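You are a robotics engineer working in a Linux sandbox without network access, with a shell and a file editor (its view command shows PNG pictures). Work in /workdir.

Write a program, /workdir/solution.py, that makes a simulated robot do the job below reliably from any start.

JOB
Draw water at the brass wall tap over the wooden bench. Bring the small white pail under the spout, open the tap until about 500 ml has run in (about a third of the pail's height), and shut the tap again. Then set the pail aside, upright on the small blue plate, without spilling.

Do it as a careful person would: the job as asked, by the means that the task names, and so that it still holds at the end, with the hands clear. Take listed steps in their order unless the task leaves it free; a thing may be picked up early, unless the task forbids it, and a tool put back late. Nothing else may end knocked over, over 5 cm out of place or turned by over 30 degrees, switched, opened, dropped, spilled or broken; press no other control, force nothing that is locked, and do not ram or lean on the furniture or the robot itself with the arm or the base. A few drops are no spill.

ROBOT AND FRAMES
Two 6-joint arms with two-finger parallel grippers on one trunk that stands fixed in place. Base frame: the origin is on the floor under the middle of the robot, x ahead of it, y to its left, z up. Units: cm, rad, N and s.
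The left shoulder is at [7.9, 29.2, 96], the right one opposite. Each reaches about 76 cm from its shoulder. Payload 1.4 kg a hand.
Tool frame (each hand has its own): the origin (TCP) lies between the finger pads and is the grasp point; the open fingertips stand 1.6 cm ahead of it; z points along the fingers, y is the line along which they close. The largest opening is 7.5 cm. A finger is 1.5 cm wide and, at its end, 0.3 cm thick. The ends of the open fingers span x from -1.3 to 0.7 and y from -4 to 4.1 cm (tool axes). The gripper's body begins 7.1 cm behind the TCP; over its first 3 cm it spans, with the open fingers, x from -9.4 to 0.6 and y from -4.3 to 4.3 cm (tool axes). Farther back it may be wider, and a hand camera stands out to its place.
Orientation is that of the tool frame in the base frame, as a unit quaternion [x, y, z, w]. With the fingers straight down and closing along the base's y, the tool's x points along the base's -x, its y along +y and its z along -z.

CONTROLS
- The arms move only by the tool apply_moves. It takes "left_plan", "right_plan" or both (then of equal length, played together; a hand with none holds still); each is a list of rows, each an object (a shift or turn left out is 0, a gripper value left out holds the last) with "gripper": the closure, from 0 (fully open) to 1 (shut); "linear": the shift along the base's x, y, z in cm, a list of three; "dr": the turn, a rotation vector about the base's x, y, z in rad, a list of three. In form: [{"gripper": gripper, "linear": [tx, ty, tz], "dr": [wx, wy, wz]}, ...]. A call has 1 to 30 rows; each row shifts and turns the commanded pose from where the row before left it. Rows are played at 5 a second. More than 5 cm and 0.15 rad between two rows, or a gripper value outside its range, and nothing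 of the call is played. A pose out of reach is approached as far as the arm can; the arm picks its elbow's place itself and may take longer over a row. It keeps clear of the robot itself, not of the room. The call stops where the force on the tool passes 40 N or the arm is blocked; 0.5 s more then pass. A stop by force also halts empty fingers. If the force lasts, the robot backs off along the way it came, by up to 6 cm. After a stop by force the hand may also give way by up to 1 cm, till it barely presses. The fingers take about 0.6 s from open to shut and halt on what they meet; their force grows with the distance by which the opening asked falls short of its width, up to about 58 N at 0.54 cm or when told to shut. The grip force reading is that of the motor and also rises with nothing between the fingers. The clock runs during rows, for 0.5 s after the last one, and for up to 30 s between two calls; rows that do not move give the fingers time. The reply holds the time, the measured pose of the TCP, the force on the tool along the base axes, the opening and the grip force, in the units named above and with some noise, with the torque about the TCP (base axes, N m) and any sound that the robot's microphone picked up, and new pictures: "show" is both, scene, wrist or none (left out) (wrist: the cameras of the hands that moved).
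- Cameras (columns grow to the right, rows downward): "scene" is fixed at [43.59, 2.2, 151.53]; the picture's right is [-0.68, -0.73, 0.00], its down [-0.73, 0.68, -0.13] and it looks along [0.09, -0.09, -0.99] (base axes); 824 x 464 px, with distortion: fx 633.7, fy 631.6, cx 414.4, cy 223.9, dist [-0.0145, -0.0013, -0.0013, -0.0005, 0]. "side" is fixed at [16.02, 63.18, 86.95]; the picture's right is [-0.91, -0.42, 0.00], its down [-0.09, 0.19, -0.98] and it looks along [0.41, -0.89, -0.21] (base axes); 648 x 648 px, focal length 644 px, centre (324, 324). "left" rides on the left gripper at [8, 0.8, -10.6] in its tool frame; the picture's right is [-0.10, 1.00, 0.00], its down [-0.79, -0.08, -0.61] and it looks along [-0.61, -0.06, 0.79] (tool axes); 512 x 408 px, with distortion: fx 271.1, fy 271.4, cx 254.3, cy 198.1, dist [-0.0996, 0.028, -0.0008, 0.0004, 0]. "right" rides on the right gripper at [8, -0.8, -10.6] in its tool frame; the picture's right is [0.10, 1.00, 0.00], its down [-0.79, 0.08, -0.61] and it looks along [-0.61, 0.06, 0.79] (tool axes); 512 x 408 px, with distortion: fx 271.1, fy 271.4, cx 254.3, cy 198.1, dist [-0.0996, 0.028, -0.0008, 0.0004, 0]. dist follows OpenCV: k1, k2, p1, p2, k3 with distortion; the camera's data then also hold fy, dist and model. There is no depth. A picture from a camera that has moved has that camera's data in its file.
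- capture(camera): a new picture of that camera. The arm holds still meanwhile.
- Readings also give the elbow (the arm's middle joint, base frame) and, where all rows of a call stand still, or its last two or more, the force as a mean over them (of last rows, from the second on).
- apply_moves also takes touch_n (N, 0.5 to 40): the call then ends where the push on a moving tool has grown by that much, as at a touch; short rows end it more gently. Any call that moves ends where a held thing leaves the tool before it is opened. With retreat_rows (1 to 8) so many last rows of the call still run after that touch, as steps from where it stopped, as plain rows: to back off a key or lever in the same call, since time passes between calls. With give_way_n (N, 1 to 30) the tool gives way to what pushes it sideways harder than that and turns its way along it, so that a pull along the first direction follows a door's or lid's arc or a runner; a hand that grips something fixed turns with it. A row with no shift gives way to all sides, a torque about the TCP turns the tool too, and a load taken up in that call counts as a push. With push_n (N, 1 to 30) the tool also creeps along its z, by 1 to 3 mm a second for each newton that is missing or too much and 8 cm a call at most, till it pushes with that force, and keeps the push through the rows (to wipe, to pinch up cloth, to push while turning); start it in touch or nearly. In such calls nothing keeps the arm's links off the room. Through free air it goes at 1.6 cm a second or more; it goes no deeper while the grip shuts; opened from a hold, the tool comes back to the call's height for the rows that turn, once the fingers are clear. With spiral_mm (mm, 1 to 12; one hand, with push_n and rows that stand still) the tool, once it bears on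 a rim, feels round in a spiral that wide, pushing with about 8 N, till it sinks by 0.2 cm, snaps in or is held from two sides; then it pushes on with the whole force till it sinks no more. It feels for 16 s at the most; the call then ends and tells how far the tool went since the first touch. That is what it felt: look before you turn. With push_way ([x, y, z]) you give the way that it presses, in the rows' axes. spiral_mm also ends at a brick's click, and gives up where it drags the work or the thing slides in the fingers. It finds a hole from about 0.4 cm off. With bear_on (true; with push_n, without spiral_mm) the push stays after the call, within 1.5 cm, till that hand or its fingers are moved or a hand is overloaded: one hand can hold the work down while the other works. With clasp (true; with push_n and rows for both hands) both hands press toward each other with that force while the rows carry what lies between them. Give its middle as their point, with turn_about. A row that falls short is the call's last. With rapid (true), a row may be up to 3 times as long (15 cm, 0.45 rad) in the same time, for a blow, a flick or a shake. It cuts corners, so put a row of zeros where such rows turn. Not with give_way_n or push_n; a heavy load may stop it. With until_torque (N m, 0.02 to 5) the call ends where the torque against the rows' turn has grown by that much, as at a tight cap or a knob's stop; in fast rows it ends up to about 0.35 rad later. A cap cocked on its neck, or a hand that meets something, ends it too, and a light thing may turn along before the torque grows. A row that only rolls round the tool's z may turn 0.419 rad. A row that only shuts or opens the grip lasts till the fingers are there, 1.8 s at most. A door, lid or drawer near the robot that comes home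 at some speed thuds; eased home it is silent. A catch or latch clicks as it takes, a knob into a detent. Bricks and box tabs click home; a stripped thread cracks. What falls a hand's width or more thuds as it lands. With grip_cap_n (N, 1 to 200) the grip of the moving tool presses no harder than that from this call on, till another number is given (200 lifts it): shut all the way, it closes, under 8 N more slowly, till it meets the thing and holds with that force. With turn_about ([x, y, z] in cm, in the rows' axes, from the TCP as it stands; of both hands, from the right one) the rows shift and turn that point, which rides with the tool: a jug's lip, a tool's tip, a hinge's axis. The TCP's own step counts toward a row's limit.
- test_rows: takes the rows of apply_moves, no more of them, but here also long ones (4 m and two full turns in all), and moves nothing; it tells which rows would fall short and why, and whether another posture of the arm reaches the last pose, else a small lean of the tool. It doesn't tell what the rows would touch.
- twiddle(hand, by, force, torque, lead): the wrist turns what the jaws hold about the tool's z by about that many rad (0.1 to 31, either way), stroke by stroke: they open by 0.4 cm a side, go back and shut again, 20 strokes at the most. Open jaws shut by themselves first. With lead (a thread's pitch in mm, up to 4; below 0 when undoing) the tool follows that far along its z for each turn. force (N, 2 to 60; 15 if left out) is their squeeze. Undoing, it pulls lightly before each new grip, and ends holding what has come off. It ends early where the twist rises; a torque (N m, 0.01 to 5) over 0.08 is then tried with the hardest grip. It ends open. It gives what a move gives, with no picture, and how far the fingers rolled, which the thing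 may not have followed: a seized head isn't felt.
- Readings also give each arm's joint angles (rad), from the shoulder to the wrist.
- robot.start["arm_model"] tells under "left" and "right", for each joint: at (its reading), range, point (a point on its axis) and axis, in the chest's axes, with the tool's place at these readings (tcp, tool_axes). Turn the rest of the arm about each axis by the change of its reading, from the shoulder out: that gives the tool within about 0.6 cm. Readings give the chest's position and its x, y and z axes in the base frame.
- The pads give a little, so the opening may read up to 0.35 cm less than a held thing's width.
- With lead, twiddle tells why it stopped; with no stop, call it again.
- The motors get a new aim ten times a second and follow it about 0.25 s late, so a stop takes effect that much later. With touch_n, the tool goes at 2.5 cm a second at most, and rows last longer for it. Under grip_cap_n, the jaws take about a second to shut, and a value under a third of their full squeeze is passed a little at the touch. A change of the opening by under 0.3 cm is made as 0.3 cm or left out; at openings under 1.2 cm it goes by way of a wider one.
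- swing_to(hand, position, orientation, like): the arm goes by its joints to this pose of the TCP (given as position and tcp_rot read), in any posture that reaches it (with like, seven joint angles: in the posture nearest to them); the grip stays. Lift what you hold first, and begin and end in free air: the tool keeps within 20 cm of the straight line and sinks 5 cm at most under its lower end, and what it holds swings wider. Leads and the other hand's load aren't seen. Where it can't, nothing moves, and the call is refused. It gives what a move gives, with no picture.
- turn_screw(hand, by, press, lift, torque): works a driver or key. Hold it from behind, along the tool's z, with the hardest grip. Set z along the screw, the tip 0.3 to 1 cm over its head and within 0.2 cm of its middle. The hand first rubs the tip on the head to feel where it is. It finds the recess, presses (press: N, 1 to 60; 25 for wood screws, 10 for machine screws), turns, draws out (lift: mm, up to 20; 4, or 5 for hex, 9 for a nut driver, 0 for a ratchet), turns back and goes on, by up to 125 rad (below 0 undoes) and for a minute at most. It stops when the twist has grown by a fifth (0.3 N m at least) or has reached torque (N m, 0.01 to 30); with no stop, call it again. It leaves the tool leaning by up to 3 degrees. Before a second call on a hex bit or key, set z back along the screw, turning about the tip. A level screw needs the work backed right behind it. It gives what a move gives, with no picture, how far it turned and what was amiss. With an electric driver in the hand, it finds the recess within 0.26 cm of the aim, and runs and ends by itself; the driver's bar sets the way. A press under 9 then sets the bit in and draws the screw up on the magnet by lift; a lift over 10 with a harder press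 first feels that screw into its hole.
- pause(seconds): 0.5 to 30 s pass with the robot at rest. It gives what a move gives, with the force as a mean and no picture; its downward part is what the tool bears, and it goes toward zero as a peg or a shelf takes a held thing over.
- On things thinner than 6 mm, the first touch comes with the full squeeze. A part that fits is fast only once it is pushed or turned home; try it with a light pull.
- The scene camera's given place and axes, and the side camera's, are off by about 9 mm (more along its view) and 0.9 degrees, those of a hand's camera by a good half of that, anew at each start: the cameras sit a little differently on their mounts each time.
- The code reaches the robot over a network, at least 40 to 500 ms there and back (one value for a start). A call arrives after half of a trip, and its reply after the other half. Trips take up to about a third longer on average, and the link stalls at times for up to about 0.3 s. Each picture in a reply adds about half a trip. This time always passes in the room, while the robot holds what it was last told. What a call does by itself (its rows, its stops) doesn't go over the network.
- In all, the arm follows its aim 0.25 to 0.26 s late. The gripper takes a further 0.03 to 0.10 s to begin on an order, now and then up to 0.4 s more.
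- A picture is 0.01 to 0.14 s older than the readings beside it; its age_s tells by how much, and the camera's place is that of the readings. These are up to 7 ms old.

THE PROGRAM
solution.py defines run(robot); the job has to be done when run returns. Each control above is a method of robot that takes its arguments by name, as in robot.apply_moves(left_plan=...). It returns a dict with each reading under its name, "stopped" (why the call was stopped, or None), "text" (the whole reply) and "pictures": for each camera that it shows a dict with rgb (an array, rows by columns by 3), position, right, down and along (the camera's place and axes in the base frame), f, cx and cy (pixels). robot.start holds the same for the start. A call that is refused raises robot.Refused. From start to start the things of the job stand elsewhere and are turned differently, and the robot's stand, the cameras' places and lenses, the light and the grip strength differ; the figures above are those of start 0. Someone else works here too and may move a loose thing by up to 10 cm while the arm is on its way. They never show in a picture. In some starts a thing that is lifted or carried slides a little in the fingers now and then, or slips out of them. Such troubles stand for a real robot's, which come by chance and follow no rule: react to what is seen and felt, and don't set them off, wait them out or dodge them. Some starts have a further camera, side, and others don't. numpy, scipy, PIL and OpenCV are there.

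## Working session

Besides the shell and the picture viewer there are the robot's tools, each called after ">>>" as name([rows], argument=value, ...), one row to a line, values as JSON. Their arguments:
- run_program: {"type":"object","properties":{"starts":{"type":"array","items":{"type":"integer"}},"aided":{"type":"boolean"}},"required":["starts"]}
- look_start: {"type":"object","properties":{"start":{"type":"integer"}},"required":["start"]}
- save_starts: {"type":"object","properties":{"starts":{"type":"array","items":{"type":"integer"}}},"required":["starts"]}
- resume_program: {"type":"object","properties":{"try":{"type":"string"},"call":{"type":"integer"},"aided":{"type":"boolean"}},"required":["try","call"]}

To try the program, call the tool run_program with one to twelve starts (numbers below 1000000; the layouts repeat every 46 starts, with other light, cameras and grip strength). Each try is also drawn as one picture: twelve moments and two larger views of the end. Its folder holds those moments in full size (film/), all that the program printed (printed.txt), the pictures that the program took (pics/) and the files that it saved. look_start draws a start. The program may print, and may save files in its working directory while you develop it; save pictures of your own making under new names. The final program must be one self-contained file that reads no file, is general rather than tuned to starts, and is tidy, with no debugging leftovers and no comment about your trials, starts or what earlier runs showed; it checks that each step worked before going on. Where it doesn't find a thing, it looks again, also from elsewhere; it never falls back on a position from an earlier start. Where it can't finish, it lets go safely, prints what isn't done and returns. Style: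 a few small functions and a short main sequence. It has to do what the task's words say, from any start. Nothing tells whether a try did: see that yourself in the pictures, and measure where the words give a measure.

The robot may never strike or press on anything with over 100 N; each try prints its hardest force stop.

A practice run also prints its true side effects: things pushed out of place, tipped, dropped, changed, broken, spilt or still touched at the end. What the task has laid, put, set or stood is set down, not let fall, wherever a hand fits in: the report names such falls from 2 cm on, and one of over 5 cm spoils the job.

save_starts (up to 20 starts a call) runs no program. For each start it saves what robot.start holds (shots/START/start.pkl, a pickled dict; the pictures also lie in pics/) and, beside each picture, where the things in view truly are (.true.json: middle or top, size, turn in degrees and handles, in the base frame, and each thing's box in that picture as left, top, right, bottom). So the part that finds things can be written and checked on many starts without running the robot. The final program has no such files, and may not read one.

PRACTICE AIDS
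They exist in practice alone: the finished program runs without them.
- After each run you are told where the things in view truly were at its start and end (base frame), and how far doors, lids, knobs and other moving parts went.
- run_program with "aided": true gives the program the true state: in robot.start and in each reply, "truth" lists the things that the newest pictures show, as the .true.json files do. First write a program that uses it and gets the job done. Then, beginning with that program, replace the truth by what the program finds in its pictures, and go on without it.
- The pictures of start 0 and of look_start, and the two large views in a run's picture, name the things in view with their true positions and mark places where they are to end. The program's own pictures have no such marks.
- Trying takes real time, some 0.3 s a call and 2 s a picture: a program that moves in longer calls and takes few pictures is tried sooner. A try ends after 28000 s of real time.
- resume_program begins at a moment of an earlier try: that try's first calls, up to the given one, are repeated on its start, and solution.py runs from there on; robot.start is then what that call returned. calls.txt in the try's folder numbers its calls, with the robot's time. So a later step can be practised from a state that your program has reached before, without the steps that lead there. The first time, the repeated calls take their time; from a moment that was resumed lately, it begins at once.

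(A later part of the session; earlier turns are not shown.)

View /workdir/v/a.png

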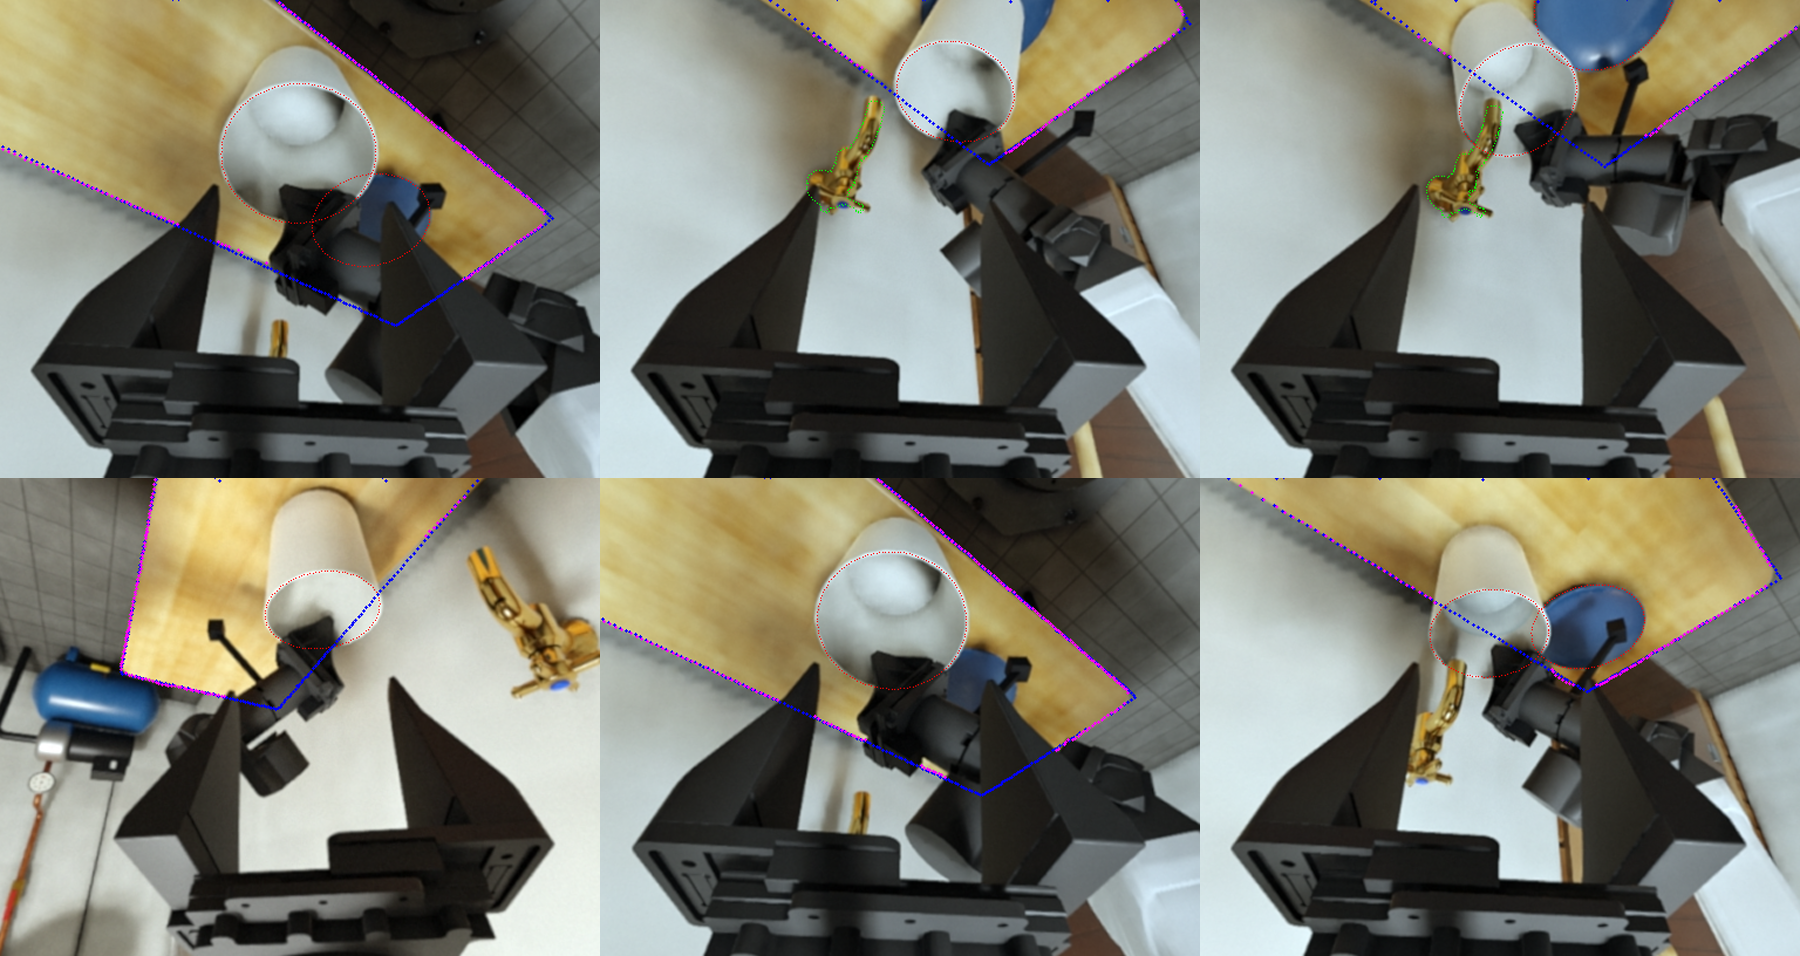

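```bash
cd /workdir && wc -l p1.py p2.py dbg.py && cat p1.py
```

```text
  208 p1.py
  335 p2.py
   66 dbg.py
  609 total
"""Draw about 500 ml at the wall tap into the pail, and stand the pail on the plate.

The left hand carries the pail by its rim; the right hand works the tap and lends its camera.
Lengths are in cm, angles in degrees, poses are 4x4 matrices in the base frame.
"""
from contextlib import suppress

import cv2
import numpy as np
from numpy.linalg import inv, norm
from scipy.ndimage import map_coordinates
from scipy.optimize import least_squares
from scipy.spatial.transform import Rotation

BENCH_Z, WELL_Z, PLATE_Z, TAP_Z = 45.0, 45.8, 47.3, 74.2    # bench top, plate well and rim, tap cross
PAIL_HEIGHT, RIM_RADIUS, BASE_RADIUS, INNER_RADIUS, PLATE_RADIUS = 14.0, 6.92, 5.6, 5.45, 8.9
SPOUT = np.array([-4.9, 0.0, -11.6])                         # outlet, from the middle of the tap's cross
EDGE, RIDGE = ((-1, 1.0), (1, -1.0)), ((-2, -0.5), (0, 1.0), (2, -0.5))   # (offset, weight) across a line


class Trouble(Exception):
    """A step did not work."""


def frame(shift=(0, 0, 0), turn=(0, 0, 0)):
    """The pose with this position and rotation vector."""
    pose = np.eye(4)
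    pose[:3, :3], pose[:3, 3] = Rotation.from_rotvec(np.radians(turn)).as_matrix(), shift
    return pose


def turn_of(pose):
    return np.degrees(Rotation.from_matrix(pose[:3, :3]).as_rotvec())


def bearing(way):
    return np.degrees(np.arctan2(way[1], way[0]))


def cylinder(a, b, radius, turns=False):
    """Points round both ends of a cylinder; the fourth column marks parts that turn with their thing."""
    axis = np.subtract(b, a) + [0, 0, 1e-9]
    across = np.linalg.svd([axis])[2][1:]
    angles = np.linspace(0, 2 * np.pi, 64, endpoint=False)
    ring = radius * np.c_[np.cos(angles), np.sin(angles)] @ across
    return np.c_[np.r_[ring + a, ring + b], np.full(128, turns)]


def tap_parts():
    bend = [(0, 0, -5.1), (-2.8, 0, -5.1), (-4.2, 0, -5.95), (-4.9, 0, -8.1), SPOUT]
    rods = np.array([(1, 0, 0), (0, 1, 0), (-1, 0, 0), (0, -1, 0)])
    return ([cylinder(a, b, 1.03) for a, b in zip(bend, bend[1:])]
            + [cylinder((0, 0, -4.9), (5.6, 0, -4.9), 1.2), cylinder((5.6, 0, -4.9), (5.8, 0, -4.9), 2.9)]
            + [cylinder((0, 0, a), (0, 0, b), r) for a, b, r in ((-6.5, -2.85, 1.5), (-3, 0, 0.95), (-0.9, 0.5, 1.2))]
            + [cylinder(a * rod, b * rod, r, True) for rod in rods for a, b, r in ((0, 3.45, 0.4), (3, 3.25, 0.58))])


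def bench_parts():
    """The bench top's slab near the tap, in blocks, from the middle of the tap's cross."""
    return [np.array([(x, y + dy, BENCH_Z - TAP_Z - dz, 0) for x in (-32.6, 2.4) for dy in (0, 10) for dz in (0, 2)])
            for y in range(-50, 30, 10)]


# ---------------------------------------------------------------- seeing

class Thing:
    """A shape to look for: its state (position, rotation vector) and how far each of these six may be off."""

    def __init__(self, name, parts, profile, state, doubt):
        self.name, self.parts, self.profile = name, parts, profile
        self.state, self.doubt = np.array(state, float), np.array(doubt, float)

    @property
    def at(self):
        return self.state[:3]

    def place(self, points, state):
        turned = Rotation.from_rotvec(np.radians(state[3:])).apply(points[:, :3])
        return state[:3] + np.where(points[:, 3:] > 0.5, turned, points[:, :3])


class View:
    """A picture, freed of distortion, with a map for each thing of how much its pixels look like that thing."""

    def __init__(self, picture, camera):
        self.camera = camera
        self.focal, self.centre = np.array([picture["f"], picture["fy"]]), np.array([picture["cx"], picture["cy"]])
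        lens = np.r_[np.c_[np.diag(self.focal), self.centre], [[0, 0, 1]]]
        rgb = cv2.undistort(picture["rgb"].astype(np.float32), lens, np.array(picture["dist"], float))
        rgb = cv2.GaussianBlur(rgb, (0, 0), 0.7) + 20
        rgb /= np.median(rgb[rgb[..., 2] >= np.percentile(rgb[..., 2], 85)], axis=0)
        log = np.log(rgb)
        self.light, warmth = log.mean(2), log[..., :2].mean(2) - log[..., 2]
        ridge = cv2.morphologyEx(rgb[..., 2], cv2.MORPH_TOPHAT, np.ones((9, 9)))
        brass = np.clip((warmth + 0.25 * np.minimum(self.light, 0)) / 0.4, 0, 1)
        self.cues = {"tap": np.where(self.light < -0.6, cv2.morphologyEx(brass, cv2.MORPH_CLOSE, np.ones((15, 15))), brass),
                     "plate": np.clip(0.5 - warmth / 0.6, 0, 1) * (cv2.erode(warmth, np.ones((9, 9))) < -0.15),
                     "pail": np.tanh(ridge / 0.12) * (self.light > -0.6),
                     "water": -self.light - warmth, "bench": brass}

    def pixels(self, points, camera=None):
        camera = self.camera if camera is None else camera
        local = (points - camera[:3, 3]) @ camera[:3, :3]
        return local[..., :2] / np.maximum(local[..., 2:], 1) * self.focal + self.centre

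    def response(self, name, profile, pixels, normals, width):
        """How well lines through these pixels, lying across these normals, match a profile."""
        cue = cv2.GaussianBlur(self.cues[name], (0, 0), width / 2)
        return sum(weight * map_coordinates(cue, np.moveaxis(pixels + offset * width * normals, -1, 0)[::-1],
                                            order=1, mode="nearest") for offset, weight in profile)

    def outline(self, thing, state):
        """Points along a thing's silhouette, in its own frame, and their outward normals in the picture."""
        covered, points, normals = np.zeros(self.light.shape, np.float32), [], []
        for part in thing.parts:
            pixels = self.pixels(thing.place(part, state))
            hull = cv2.convexHull(pixels.astype(np.float32), returnPoints=False)[:, 0]
            cv2.fillConvexPoly(covered, pixels[hull].round().astype(np.int32), 1)
            hull = np.r_[hull, hull[0]]
            sides = np.diff(pixels[hull], axis=0)
            length = np.r_[0, np.cumsum(norm(sides, axis=1))]
            along = np.arange(0.1, length[-1], max(2.5, length[-1] / 150))
            points.append(np.transpose([np.interp(along, length, column) for column in part[hull].T]))
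            sides = sides[np.searchsorted(length, along) - 1]
            normals.append(sides[:, ::-1] * [1, -1] / norm(sides, axis=1)[:, None])
        points, normals = np.vstack(points), np.vstack(normals)
        beside = self.pixels(thing.place(points, state)) + 2 * normals
        free = map_coordinates(covered, beside.T[::-1], order=0) == 0
        return points[free], normals[free]

    def search(self, thing):
        """The state, on a grid round the expected one, at which a thing's outline matches best."""
        points, normals = self.outline(thing, thing.state)
        some = slice(None, None, max(1, len(points) // 60))
        distance = norm(thing.at - self.camera[:3, 3])
        step = max(0.5, distance / 70)
        shifts = np.stack(np.meshgrid(*[np.linspace(-reach, reach, int(2 * reach / step) | 1)
                                        for reach in thing.doubt[:3] + 3.5]), -1).reshape(-1, 1, 3)
        pixels = self.pixels(thing.place(points[some], thing.state) + shifts)
        score = self.response(thing.name, thing.profile, pixels, normals[some], 250 * step / distance).sum(1)
        return thing.state + np.r_[shifts[score.argmax(), 0], 0, 0, 0]

    def trace(self, thing, state, camera, reach):
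        """Outline points whose line is found within reach pixels, and their share of the outline in the picture."""
        points, normals = self.outline(thing, state)
        pixels, offsets = self.pixels(thing.place(points, state), camera), np.arange(-reach, reach + 0.1, 0.2)
        tried = pixels[:, None] + offsets[:, None] * normals[:, None]
        response = self.response(thing.name, thing.profile, tried, normals[:, None], 1.4)
        best = response.argmax(1)
        shown = np.all((pixels > 0) & (pixels < self.light.shape[::-1]), axis=1)
        found = shown & (response.max(1) > 0.15) & (best > 0) & (best < len(offsets) - 1)
        return (points[found], normals[found], tried[found, best[found]]), found.mean() / max(shown.mean(), 0.7)


def fit(view, camera, things, states, doubt):
    """Adjust the camera's pose and the things' states till the outlines lie on the picture's lines."""
    expected = np.r_[np.zeros(6), np.ravel([thing.state for thing in things])]
    doubt = np.r_[doubt, np.ravel([thing.doubt for thing in things])]
    values = np.ravel(states)

    def misfit(values, traces, slack):
        offset, *states = values.reshape(-1, 6)
        moved = camera @ frame(offset[:3], offset[3:])
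        gaps = [((view.pixels(thing.place(points, state), moved) - pixels) * normals).sum(1)
                for thing, state, (points, normals, pixels) in zip(things, states, traces)]
        return np.r_[slack * np.arctan(np.concatenate(gaps) / slack) / 1.5, (values - expected) / doubt]

    for reach in (11, 8, 5, 3, 2, 2):
        offset, *states = values.reshape(-1, 6)
        view.camera = camera @ frame(offset[:3], offset[3:])
        traces, shares = zip(*[view.trace(thing, state, view.camera, reach) for thing, state in zip(things, states)])
        values = least_squares(misfit, values, args=(traces, reach / 2), x_scale="jac", max_nfev=8).x
    view.traces = traces
    return values.reshape(-1, 6), shares[-1]


def recognise(view, things, doubt):
    """Find those things that the picture shows, and update their states and the view's camera."""
    camera, seen, states = view.camera, [], np.zeros((1, 6))
    view.shares = {}
    for thing in things:
        trial, share = fit(view, camera, seen + [thing], np.r_[states, [view.search(thing)]], doubt)
        view.shares[thing.name] = round(share, 2)
        if share > {"bench": 0.03, "plate": 0.3}.get(thing.name, 0.45):
            seen, states = seen + [thing], trial
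        view.camera = camera @ frame(states[0, :3], states[0, 3:])
    for thing, state in zip(seen, states[1:]):
        thing.state = state
    return seen


def gauge(view, pail):
    """The water in the pail in ml, from the line that it draws on the far wall."""
    pose, flare = frame(pail.at, pail.state[3:]), (RIM_RADIUS - BASE_RADIUS) / PAIL_HEIGHT
    eye, levels = (inv(pose) @ view.camera)[:3, 3], np.arange(1, 11, 0.05)[:, None]
    angles = np.radians(bearing(-eye) + np.arange(-75, 76))
    outward = np.array([np.cos(angles), np.sin(angles)])
    slant = pose[2, :2] @ outward / pose[2, 2]
    radius = (INNER_RADIUS + flare * levels) / (1 + flare * slant)
    wall = np.dstack([radius * outward[0], radius * outward[1], levels - PAIL_HEIGHT - radius * slant])
    mouth = wall + (eye - wall) * wall[..., 2:] / (wall[..., 2:] - eye[2])
    pixels = view.pixels(wall @ pose[:3, :3].T + pail.at)
    cue = cv2.blur(map_coordinates(view.cues["water"], pixels.T[::-1], order=1).T, (9, 5))
    steps = np.where(norm(mouth, axis=2)[:-12] < RIM_RADIUS - 0.6, cue[:-12] - cue[12:], 0)
    score = np.median(steps, axis=1)
    level = levels[score.argmax() + 6, 0]
    view.water = score.max(), level
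    return np.pi * (INNER_RADIUS + flare * level / 2) ** 2 * (level - 0.5) if score.max() > 0.04 else 0.0
```

```bash
cd /workdir && cat p2.py dbg.py sh.sh
```

```text
def find_fingertips(view, width):
    """How far the fingertips appear from where they belong, for a view placed in the tool frame; None if unclear."""
    expected = np.array([[0.7, side * (width / 2 + 0.15), 1.6] for side in (-1, 1)])
    rays = []
    for u, v in view.pixels(expected).round().astype(int) - 28:
        dark = view.light[v:v + 60, u:u + 56] < -0.6
        labels = cv2.connectedComponents(dark.astype(np.uint8))[1]
        rows, columns = np.nonzero(dark & np.isin(labels, labels[-1]))
        if len(rows) < 30 or rows.min() == 0 or np.sum(rows < rows.min() + 10) > 110:
            return None
        tip = np.array([u + columns[rows <= rows.min() + 1].mean(), v + rows.min()])
        rays.append(view.camera[:3, :3] @ np.r_[(tip - view.centre) / view.focal, 1])
    depths, miss = np.linalg.lstsq(np.c_[-rays[0], rays[1]], expected[1] - expected[0], rcond=None)[:2]
    shift = view.camera[:3, 3] + depths @ rays / 2 - expected.mean(0)
    return shift if norm(shift) < 2 and miss < 0.3 ** 2 else None


# ---------------------------------------------------------------- moving

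def aim(position, heading, tilt):
    """A tool pose with the fingers swung up from straight down by tilt, toward heading."""
    return frame(position, (0, 0, heading)) @ frame(turn=(0, 180 - tilt, 0))


class Hand:
    """One arm. fix is the true tool pose, and load the held pail's pose, each within the tool pose as read."""

    def __init__(self, job, side):
        self.job, self.side, self.sign = job, side, 1 if side == "left" else -1
        self.shoulder = np.array([7.9, 29.2 * self.sign])
        self.fix, self.load, self.tips = np.eye(4), None, []

    @property
    def width(self):
        return self.job.readings[self.side + "_grip_width"]

    @property
    def slipped(self):
        return self.load is not None and self.width < 0.3

    def read(self):
        turn = Rotation.from_quat(self.job.readings[self.side + "_tcp_rot"]).as_rotvec()
        return frame(self.job.readings[self.side + "_position"], np.degrees(turn))

    def play(self, rows, **options):
        return self.job.note(self.job.robot.apply_moves(**{self.side + "_plan": rows}, **options))

    def grip(self, width):
        self.play([{"gripper": 1 - width / 7.5}])

    def follow(self, poses, pace=1.0):
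        """Move through these poses (as read), easing in and out."""
        start = self.read()
        way = np.array([np.r_[pose[:3, 3], turn_of(pose @ inv(start))] for pose in [start, *poses]])
        legs = np.diff(way, axis=0)
        effort = np.r_[0, np.cumsum(np.maximum(norm(legs[:, :3], axis=1) / 2.8, norm(legs[:, 3:], axis=1) / 5))]
        count = int(min(effort[-1] / pace + 2.5, 30))
        eased = min(effort[-1], 30) * (1 - np.cos(np.linspace(0, np.pi, count + 1))) / 2
        way = np.transpose([np.interp(eased, effort, column) for column in way.T])
        turns = Rotation.from_rotvec(np.radians(way[:, 3:]))
        rows = zip(np.diff(way[:, :3], axis=0).tolist(), (turns[1:] * turns[:-1].inv()).as_rotvec().tolist())
        return self.play([{"linear": shift, "dr": turn} for shift, turn in rows])

    def go(self, *poses, point=None, pace=1.0, within=1.5):
        """Take a point of the hand through these true poses, and make up for the arm's lag at the last."""
        poses = [pose @ inv(self.fix if point is None else point) for pose in poses]
        for _ in range(4):
            if self.follow(poses, pace)["stopped"]:
                raise Trouble(f"the {self.side} arm met something")
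            if self.slipped:
                raise Trouble("the pail slipped in the fingers")
            poses, off = poses[-1:], inv(poses[-1]) @ self.read()
            if norm(off[:3, 3]) < within and norm(turn_of(off)) < 1 + 2 * within:
                break

    def heading(self, place):
        """The way to face a place from which the arm is neither stretched nor cramped."""
        way = place[:2] - self.shoulder
        return bearing(way) + self.sign * np.clip(1.5 * (norm(way) - 46), -30, 13)

    def watch(self, place, distance, aside=0):
        """Put the camera so far back from and above a place that it shows clear of the fingers."""
        way = place[:2] - self.shoulder
        back = norm(way) - np.clip(norm(way) - distance, 16, 42)
        above = max(distance, back)
        pose = frame(place, (0, 0, bearing(way) + aside)) @ aim((-back, 0, above), 0, 66 - bearing((back, above)))
        self.go(pose @ frame((-8, 0, 10.6)), within=2.5)

    def rest(self):
        self.go(aim((30, 30 * self.sign, 88), 0, 10), within=3)

    def let_go(self):
        """Open the fingers and draw them back and up."""
        self.load = None
        self.grip(4)
        self.go(frame((0, 0, 4)) @ self.read() @ self.fix @ frame((0, 0, -6)), pace=0.5)
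        self.grip(7.5)


# ---------------------------------------------------------------- the job

STANDING, CARRIED = (9, 9, 1, 5, 5, 0.01), (2, 2, 1.5, 6, 6, 0.01)     # doubts about the pail's state
OPENING, FLOW = 45, 30.0


class Job:
    def __init__(self, robot):
        self.robot, self.readings = robot, robot.start
        self.left, self.right = Hand(self, "left"), Hand(self, "right")
        ring = lambda radius: [cylinder((0, 0, 0), (0, 0, 0), radius, True)]
        self.tap = Thing("tap", tap_parts(), EDGE, (64, 0, TAP_Z, 0, 0, 0), (15, 20, 0.01, 0.01, 0.01, 1))
        self.plate = Thing("plate", ring(PLATE_RADIUS), EDGE, (48, 0, PLATE_Z, 0, 0, 0), (22, 42, 0.01, 0.01, 0.01, 0.01))
        self.pail = Thing("pail", ring(RIM_RADIUS), RIDGE, (48, -5, BENCH_Z + PAIL_HEIGHT, 0, 0, 0), (22, 42, 0.4, 1, 1, 0.01))
        self.volume = 0.0

    def note(self, reply):
        """Keep a reply's readings, and follow the pail in the hand that holds it."""
        self.readings = reply
        for hand in (self.left, self.right):
            if hand.load is not None:
                pose = hand.read() @ hand.load
                self.pail.state, self.pail.doubt = np.r_[pose[:3, 3], turn_of(pose)], np.array(CARRIED)
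        return reply

    def other(self, hand):
        return self.left if hand is self.right else self.right

    def look(self, hand):
        """Take a picture with this hand's camera and learn from it where the things and the hand are."""
        picture = hand.play([{"linear": [0, 0, 0]}], show="wrist")["pictures"][hand.side]
        axes = Rotation.from_matrix(np.transpose([picture["right"], picture["down"], picture["along"]]))
        mount = inv(hand.read()) @ frame(picture["position"], np.degrees(axes.as_rotvec()))
        view = View(picture, mount)
        shift = find_fingertips(view, hand.width) if 3 < hand.width < 7 else None
        view.shift = shift
        hand.tips += [] if shift is None else [shift]
        mount = frame(-np.median(hand.tips or [np.zeros(3)], axis=0)) @ mount
        view.camera = hand.read() @ hand.fix @ mount
        view.seen = recognise(view, [self.tap, self.plate, self.pail], [1.0] * 3 + [2.5] * 3)
        hand.fix = inv(hand.read()) @ view.camera @ inv(mount)
        for thing in view.seen:
            thing.doubt[:2] = np.minimum(thing.doubt[:2], 0.01 if thing is self.tap else 9)
        holder = self.other(hand)
        if holder.load is not None:
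            holder.load = inv(holder.read()) @ frame(self.pail.at, self.pail.state[3:])
        return view

    def see(self, hand, *things):
        """Get these things into one picture, from other places too if need be."""
        for distance, aside in ((27, 0), (30, 20), (30, -20), (40, 0)):
            hand.watch(np.mean([thing.at for thing in things], axis=0), distance, aside)
            view = self.look(hand)
            if set(things) <= set(view.seen):
                return view
        raise Trouble(" and ".join(thing.name for thing in things) + " not found")

    def survey(self):
        self.left.rest()
        seen = set()
        for place in ((50, -10, 55), (55, 5, 60), (42, -25, 52), (42, 10, 50)):
            self.right.watch(np.array(place), 38)
            seen.update(self.look(self.right).seen)
            if len(seen) == 3:
                return
        raise Trouble("tap, plate and pail were not all found")

    def spout(self):
        return (self.tap.at + SPOUT)[:2]

    def floor(self, place, margin=0):
        """How high the pail's base has to be at a place to clear the bench and the plate."""
        return np.interp(norm(place - self.plate.at[:2]), (0.5, 3, 14 + margin, 14.5 + 2 * margin),
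                         (WELL_Z, PLATE_Z, PLATE_Z, BENCH_Z))

    def carried(self, hand, place, lean=None):
        """The pail's pose when carried at a place: low, and where room is short ducking under the spout."""
        floor, way = self.floor(place, 3), self.spout() - place
        if lean is None:
            lean = np.interp(floor, (WELL_Z, PLATE_Z), (0, 16)) * np.interp(norm(way), (3.7, 5.5, 10, 14), (0, 1, 1, 0))
        slant = np.radians(abs(lean))
        height = floor + 1.5 + PAIL_HEIGHT * np.cos(slant) + BASE_RADIUS * np.sin(slant)
        return (frame((*place, height), lean * np.cross((0, 0, 1), (*way, 0)) / norm(way))
                @ frame(turn=(0, 0, hand.heading(place))))

    def hold(self, hand, goal, *beside):
        """Bring the pail to a pose, and correct it till the other hand's camera shows it there."""
        for _ in range(3):
            hand.go(goal(), point=hand.load, pace=0.35, within=0.6)
            view = self.see(self.other(hand), self.pail, *beside)
            if norm(self.pail.at - goal()[:3, 3]) < 0.8:
                break
        return view

    def carry(self, hand, place):
        """Carry the pail to a place in short legs, on a spiral round the spout."""
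        self.other(hand).rest()
        spiral = np.geomspace(*[complex(*(self.spout() - end)) for end in (self.pail.at[:2], place)], 24)
        for leg in np.array_split(spiral, 1 + int(np.abs(np.diff(spiral)).sum() / 8)):
            hand.go(*[self.carried(hand, self.spout() - (step.real, step.imag)) for step in leg],
                    point=hand.load, pace=0.35, within=0.7)

    def pinch(self, hand, shift, tilt):
        """A tool pose near the place where this hand pinches the pail's wall."""
        pail = frame(self.pail.at, self.pail.state[3:]) @ frame(turn=(0, 0, hand.heading(self.pail.at)))
        return pail @ frame((2, 6.2 * hand.sign, -3.2), (-5.7 * hand.sign, 0, 0)) @ aim(shift, 0, tilt)

    def take(self, hand):
        """Come down to the pail, following it with the hand's camera, pinch its wall and lift."""
        self.other(hand).rest()
        hand.grip(6)
        for height in (11, 6.5, 6.5, 6.5):
            before = self.pail.at.copy()
            hand.go(self.pinch(hand, (-4, 0, height), 36), within=1)
            if self.pail not in self.look(hand).seen:
                raise Trouble("the pail is not where it was")
            if height < 7 and norm(self.pail.at - before) < 1.5:
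                break
        hand.go(self.pinch(hand, (-2, 0, 4.5), 48), self.pinch(hand, (0, 0, 0), 53), pace=0.6, within=1.2)
        hand.grip(0)
        if not 0.3 < hand.width < 1.6:
            raise Trouble("the fingers missed the pail's rim")
        hand.load = inv(hand.read()) @ frame(self.pail.at, self.pail.state[3:]) @ frame(turn=(0, 0, hand.heading(self.pail.at)))
        place = self.pail.at[:2].copy()
        self.hold(hand, lambda: self.carried(hand, place))

    def set_down(self, hand, place):
        """Lower the pail till it stands at a place close below it, and let go."""
        standing = frame((*place, self.floor(place) + PAIL_HEIGHT), (0, 0, hand.heading(place)))
        for _ in range(2):
            if hand.width > 0.1:
                hand.follow([frame((0, 0, -1.0)) @ standing @ inv(hand.load)], pace=0.15)
            with suppress(Trouble):
                self.see(self.other(hand), self.pail)
            if self.pail.at[2] < standing[2, 3] + 0.8:
                break
        hand.let_go()
        hand.rest()
        self.pail.state[3:], self.pail.doubt = 0, np.array(STANDING)

    def free_spot(self):
        """The place on the bench nearest to the pail where either hand can pinch it."""
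        x, y = np.meshgrid(self.tap.at[0] + np.arange(-25, -5), np.arange(-35, 25))
        spots = np.c_[x.ravel(), y.ravel()]
        away = lambda place: norm(spots - place[:2], axis=1)
        lack = np.max([away(self.left.shoulder) - 52, away(self.right.shoulder) - 56,
                       18.5 - away(self.plate.at), 16 - away(self.spout()), 0 * x.ravel()], axis=0)
        return spots[np.argmin(30 * lack + away(self.pail.at))]

    def fetch(self):
        """Get the pail into the left hand; the right hand first passes it over if it stands too far off."""
        if norm(self.pail.at[:2] - self.left.shoulder) > 57 and norm(self.pail.at[:2] - self.spout()) > 8:
            self.take(self.right)
            spot = self.free_spot()
            self.carry(self.right, spot)
            self.see(self.left, self.pail)
            self.set_down(self.right, self.pail.at[:2])
        self.take(self.left)

    def before_spout(self, distance):
        return self.spout() + distance * np.array([-0.76, 0.65])

    def draw(self, seconds):
        """Take the tap's front rod, open the tap for so long and shut it."""
        hand = self.right
        hand.grip(4.5)
        for back, above in ((11, 1), (7, 0.5)):
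            hand.go(aim(self.tap.at + (-back, 0, above), 0, 72), within=0.8)
            if self.tap not in self.look(hand).seen:
                raise Trouble("the tap was not seen between the fingers")
        hand.go(aim(self.tap.at + (-3.4, 0, 0.2), 0, 72), pace=0.4, within=0.25)
        hand.grip(0)
        if not 0.6 < hand.width < 1.4:
            raise Trouble("the fingers missed the tap")
        axis = (hand.read() @ inv(hand.read() @ hand.fix) @ frame(self.tap.at))[:3, 3]
        swing = lambda angle: frame(axis, (0, 0, angle)) @ frame(-axis) @ shut
        shut = hand.read()
        try:
            hand.follow([swing(angle) for angle in np.linspace(0, OPENING, 6)[1:]])
            hand.play([{"linear": [0, 0, 0]}], show="wrist")
            self.note(self.robot.pause(seconds=seconds))
        finally:
            hand.follow([swing(angle) for angle in np.linspace(OPENING, 0, 6)[1:]] + [frame((0, 1.2, 0)) @ swing(-6)])
            hand.play([{"linear": [0, 0, 0]}], show="wrist")
        hand.follow([shut])
        hand.let_go()

    def fill(self):
        self.carry(self.left, self.before_spout(10))
        self.hold(self.left, lambda: self.carried(self.left, self.before_spout(10)), self.tap)
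        self.carry(self.left, self.before_spout(3.7))
        self.hold(self.left, lambda: self.carried(self.left, self.before_spout(3.7)), self.tap)
        self.hold(self.left, lambda: self.carried(self.left, self.before_spout(3.7), -18), self.tap)
        while self.volume < 450:
            self.draw(6)
            self.volume += 250
            self.see(self.right, self.pail, self.tap)
            self.hold(self.left, lambda: self.carried(self.left, self.before_spout(3.7), -18), self.tap)
        self.hold(self.left, lambda: self.carried(self.left, self.before_spout(3.7)), self.tap)

    def serve(self):
        if norm(self.plate.at[:2] - self.spout()) > 10 > norm(self.pail.at[:2] - self.spout()):
            self.carry(self.left, self.before_spout(10))
        self.see(self.right, self.plate)
        self.carry(self.left, self.plate.at[:2])
        self.hold(self.left, lambda: self.carried(self.left, self.plate.at[:2]), self.plate)
        self.set_down(self.left, self.plate.at[:2])
        self.see(self.right, self.pail, self.plate)

    def clear(self):
        """Stand the pail where it is, and take both hands away."""
        for hand in (self.right, self.left):
            if hand.load is None and hand.width < 7:
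                hand.let_go()
        for hand in (self.right, self.left):
            if hand.load is not None:
                with suppress(Trouble):
                    self.see(self.other(hand), self.pail)
                self.set_down(hand, self.pail.at[:2])


def run(robot):
    job = Job(robot)
    for _ in range(3):
        try:
            job.clear()
            job.survey()
            job.fetch()
            if job.volume < 450:
                job.fill()
            job.serve()
            return
        except Trouble as trouble:
            print("TROUBLE", trouble)


# ---- debugging appendix
import pickle, sys, traceback
np.set_printoptions(precision=2, suppress=True, linewidth=200)
TR = {}; LOG = []; N = [0, 0]
def _caller():
    return '<'.join(f.name for f in traceback.extract_stack()[::-1][2:7] if f.name not in ('_go','_follow','_look','_play','_run','<module>','run','see','go'))
_note0 = Job.note
def _note(self, reply):
    N[0] += 1
    ex = [l for l in reply['text'].split('\n') if not l.startswith(('left_', 'right_', 'chest', 'clock', 'stops so far')) and 'joints allow' not in l]
    if ex or reply['stopped']: print('    TEXT', N[0], reply['stopped'], str(ex)[:330])
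    if reply.get('pictures'): TR.update({t['name']: t for t in reply.get('truth') or []}); self.fresh = [t['name'] for t in reply.get('truth') or []]
    if reply.get('pictures') and self.right.width < 2 and self.right.load is None and 'tap head' in self.fresh: print('    HEAD', N[0], reply['clock'], TR['tap head']['now'])
    if reply.get('pictures'): N[1] += 1
    return _note0(self, reply)
Job.note = _note
CMD = {}
_play0 = Hand.play
def _play(self, rows, **k):
    C = CMD.setdefault(self.side, self.read())
    for r in rows:
        C[:3, 3] += r.get('linear', 0); C[:3, :3] = Rotation.from_rotvec(r.get('dr', [0, 0, 0])).as_matrix() @ C[:3, :3]
    r = _play0(self, rows, **k)
    if r['stopped']: print('    CMD at stop', C[:3, 3]); CMD[self.side] = self.read()
    return r
Hand.play = _play
_follow0 = Hand.follow
def _follow(self, poses, *a, **k):
    r = _follow0(self, poses, *a, **k); R = self.read(); s = self.side
    print(' %3d %s t%.1f' % (N[0], s[0], r['clock']), _caller()[:22], 'to', poses[-1][:3, 3], 'err', R[:3, 3] - poses[-1][:3, 3], turn_of(R @ inv(poses[-1])).round(1), 'F', r[s + '_ft_force'], 'M', r[s + '_moment'], 'w', self.width, 'el', r[s + '_joint angles'][3], 'lag', (CMD[s][:3, 3] - R[:3, 3]).round(1), turn_of(CMD[s] @ inv(R)).round(0))
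    return r
Hand.follow = _follow
_grip0 = Hand.grip
def _grip(self, w):
    _grip0(self, w); print(' %3d %s grip' % (N[0], self.side[0]), w, '->', self.width, self.job.readings[self.side + '_finger_force'])
Hand.grip = _grip
_look0 = Job.look
def _look(self, hand):
    prior = dict(fix=hand.fix.copy(), things=[(t.state.copy(), t.doubt.copy()) for t in (self.tap, self.plate, self.pail)], side=hand.side)
    v = _look0(self, hand)
    prior.update(n=N[0], k=N[1], read=hand.read(), width=hand.width, who=_caller(), clock=self.readings['clock'], truth={k: TR[k] for k in self.fresh}, post=[t.state.copy() for t in (self.tap, self.plate, self.pail)], camera=v.camera, tips=np.median(hand.tips or [np.zeros(3)], axis=0))
    LOG.append(prior)
    T = hand.read() @ hand.fix
    print('LOOK %d %s t%.1f' % (N[0], hand.side, self.readings['clock']), _caller()[:30], {k: float(x) for k, x in v.shares.items()}, 'fix', T[:3, 3] - hand.read()[:3, 3], turn_of(T @ inv(hand.read())), 'tips', v.shift)
    off = np.array(TR['tap head']['centre'][:2] + [0]) - [*self.tap.at[:2], 0] if 'tap head' in TR else np.zeros(3)
    o = '        '
    if self.tap in v.seen: o += 'head %.1f (true %s) anchor %s ' % (self.tap.state[5], TR.get('tap head', {}).get('now'), off[:2])
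    if self.plate in v.seen: o += 'plate %s true %s ' % ((self.plate.at + off)[:2], TR.get('side plate', {}).get('centre'))
    if self.pail in v.seen:
        P = frame(self.pail.at, self.pail.state[3:]); t = TR.get('small berry pail', {})
        o += 'pail %s lean %.1f true %s %s' % (P[:3, 3] - 7 * P[:3, 2] + off, np.degrees(np.arccos(P[2, 2])), t.get('centre'), t.get('tilt'))
    print(o)
    return v
Job.look = _look
_run = run
def run(robot):
    TR.clear(); LOG.clear(); CMD.clear(); N[:] = [0, 0]
    TR.update({t['name']: t for t in robot.start.get('truth') or []})
    import contextlib
    with open('log.txt', 'w') as f, contextlib.redirect_stdout(f):
        try: _run(robot)
        except Exception: traceback.print_exc(file=sys.stdout)
    print(''.join(l for l in open('log.txt') if l.startswith(('TROUBLE', 'Trace', '  File', 'LEVEL', 'Not', 'Done')) or 'Error' in l)[-900:])
    pickle.dump(LOG, open('log.pkl', 'wb'))
#!/bin/bash
# sh.sh run from to : compact log lines for calls in a range
awk -v a=$2 -v b=$3 '{n=($1=="LOOK"||$1=="TEXT"||$1=="HEAD")?$2:$1; if(n+0>0)c=n+0; if(c>=a&&c<=b)print}' runs/$1*/log.txt | grep -v " watch<\| rest<\|stops so far" | sed -E 's/ +/ /g; s/\[ /[/g; s/ \]/]/g; s/ tips None//; s/anchor \[[^]]*\] //' | cut -c1-${4:-200}
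```

```bash
cd /workdir && ls && ls runs && ls runs/017_start2 && cat runs/017_start2/calls.txt | head -20 && cat mont.py rv.py | head -80
```

```text
Ds.pkl
L.pkl
be.py
be2.py
be3.py
dbg.py
eh.py
ev.py
exp1.py
exphead.py
geo.py
kin.py
lay.py
mech.py
mont.py
p1.py
p2.py
pics
reach.py
runs
rv.py
sh.sh
shots
solution.py
start0
t.py
tapfit.py
v
vt.py
wg.py
wg2.py
wl.py
z1.py
004_start1
005_start1
006_start1
007_start1
008_start4
009_start4
010_start1
011_start1
011_start4
012_start1
013_start1
013_start4
014_start1
015_start3
015_start4
016_start2
016_start3
016_start4
017_start2
018_start2
019_start2
020_start2
021_start2
022_start2
023_start2
024_start2
025_start2
026_start3
027_start2
028_start2
029_start3
calls.txt
film
film.png
log.pkl
log.txt
pics
printed.txt
solution.py
1 2.6 s apply_moves
2 4.9 s apply_moves
3 5.8 s apply_moves
4 10.4 s apply_moves
5 11.9 s apply_moves
6 14.9 s apply_moves
7 15.8 s apply_moves
8 18.3 s apply_moves
9 19.2 s apply_moves
10 22.6 s apply_moves
11 24.0 s apply_moves
12 25.3 s apply_moves
13 26.8 s apply_moves
14 30.7 s apply_moves
15 31.6 s apply_moves
16 33.8 s apply_moves
17 35.1 s apply_moves
18 36.0 s apply_moves
19 40.7 s apply_moves
20 43.2 s apply_moves
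import cv2,numpy as np,sys
def mont(files,out,cols=4,w=412):
    ims=[]
    for f in files:
        im=cv2.imread(f) if isinstance(f,str) else f
        if im is None: im=np.zeros((10,10,3),np.uint8)
        h=int(im.shape[0]*w/im.shape[1]); im=cv2.resize(im,(w,h),interpolation=cv2.INTER_AREA if w<im.shape[1] else cv2.INTER_CUBIC)
        if isinstance(f,str): cv2.putText(im,f[-34:],(3,12),0,0.4,(0,255,0),1)
        ims.append(im)
    H=max(i.shape[0] for i in ims)
    ims=[np.pad(i,((0,H-i.shape[0]),(0,0),(0,0))) for i in ims]
    while len(ims)%cols: ims.append(ims[0]*0)
    cv2.imwrite(out,np.vstack([np.hstack(ims[i:i+cols]) for i in range(0,len(ims),cols)]))
if __name__=='__main__':
    mont(sys.argv[4:],sys.argv[1],int(sys.argv[2]),int(sys.argv[3]))
"""python3 rv.py run [call numbers]: redo the vision of a run's looks and draw it"""
import sys,glob,pickle,time,importlib; from vt import *
def looks(run):
    L=pickle.load(open(glob.glob(f'runs/{run}*/log.pkl')[0],'rb')); d=glob.glob(f'runs/{run}*')[0]
    fs=sorted(f for f in glob.glob(d+'/pics/*.png') if not f.split('/')[-1].startswith('000'))
    for l in L:
        l['file']=fs[l['k']-1]; yield l
def redo(l):
    p=pic(l['file']); C=l['read']@l['fix']@frame(-l.get('tips',np.zeros(3)))@inv(l['read'])@cam(p); v=View(p,C)
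    th=things((0,0),(0,0),(0,0,0))
    for t,(s,d) in zip(th,l['things']): t.state,t.doubt=s.copy(),d.copy()
    v.seen=recognise(v,th,[1.]*3+[2.5]*3); v.things=th
    return p,v
if __name__=='__main__':
    ims=[]
    for l in looks(sys.argv[1]):
        if len(sys.argv)>2 and str(l['n']) not in sys.argv[2:]: continue
        p,v=redo(l); im=drawn(p,v,v.seen); print(l['n'],l['file'],l['who'],{k:float(x) for k,x in v.shares.items()})
        cv2.putText(im,f"{l['n']} {l['who'][:20]} "+' '.join('%.2f'%x for x in v.shares.values()),(3,400),0,.45,(0,255,0),1); ims.append(im)
    mont(ims,'v/a.png',3 if len(ims)<=12 else 4,512 if len(ims)<=12 else 400)
```

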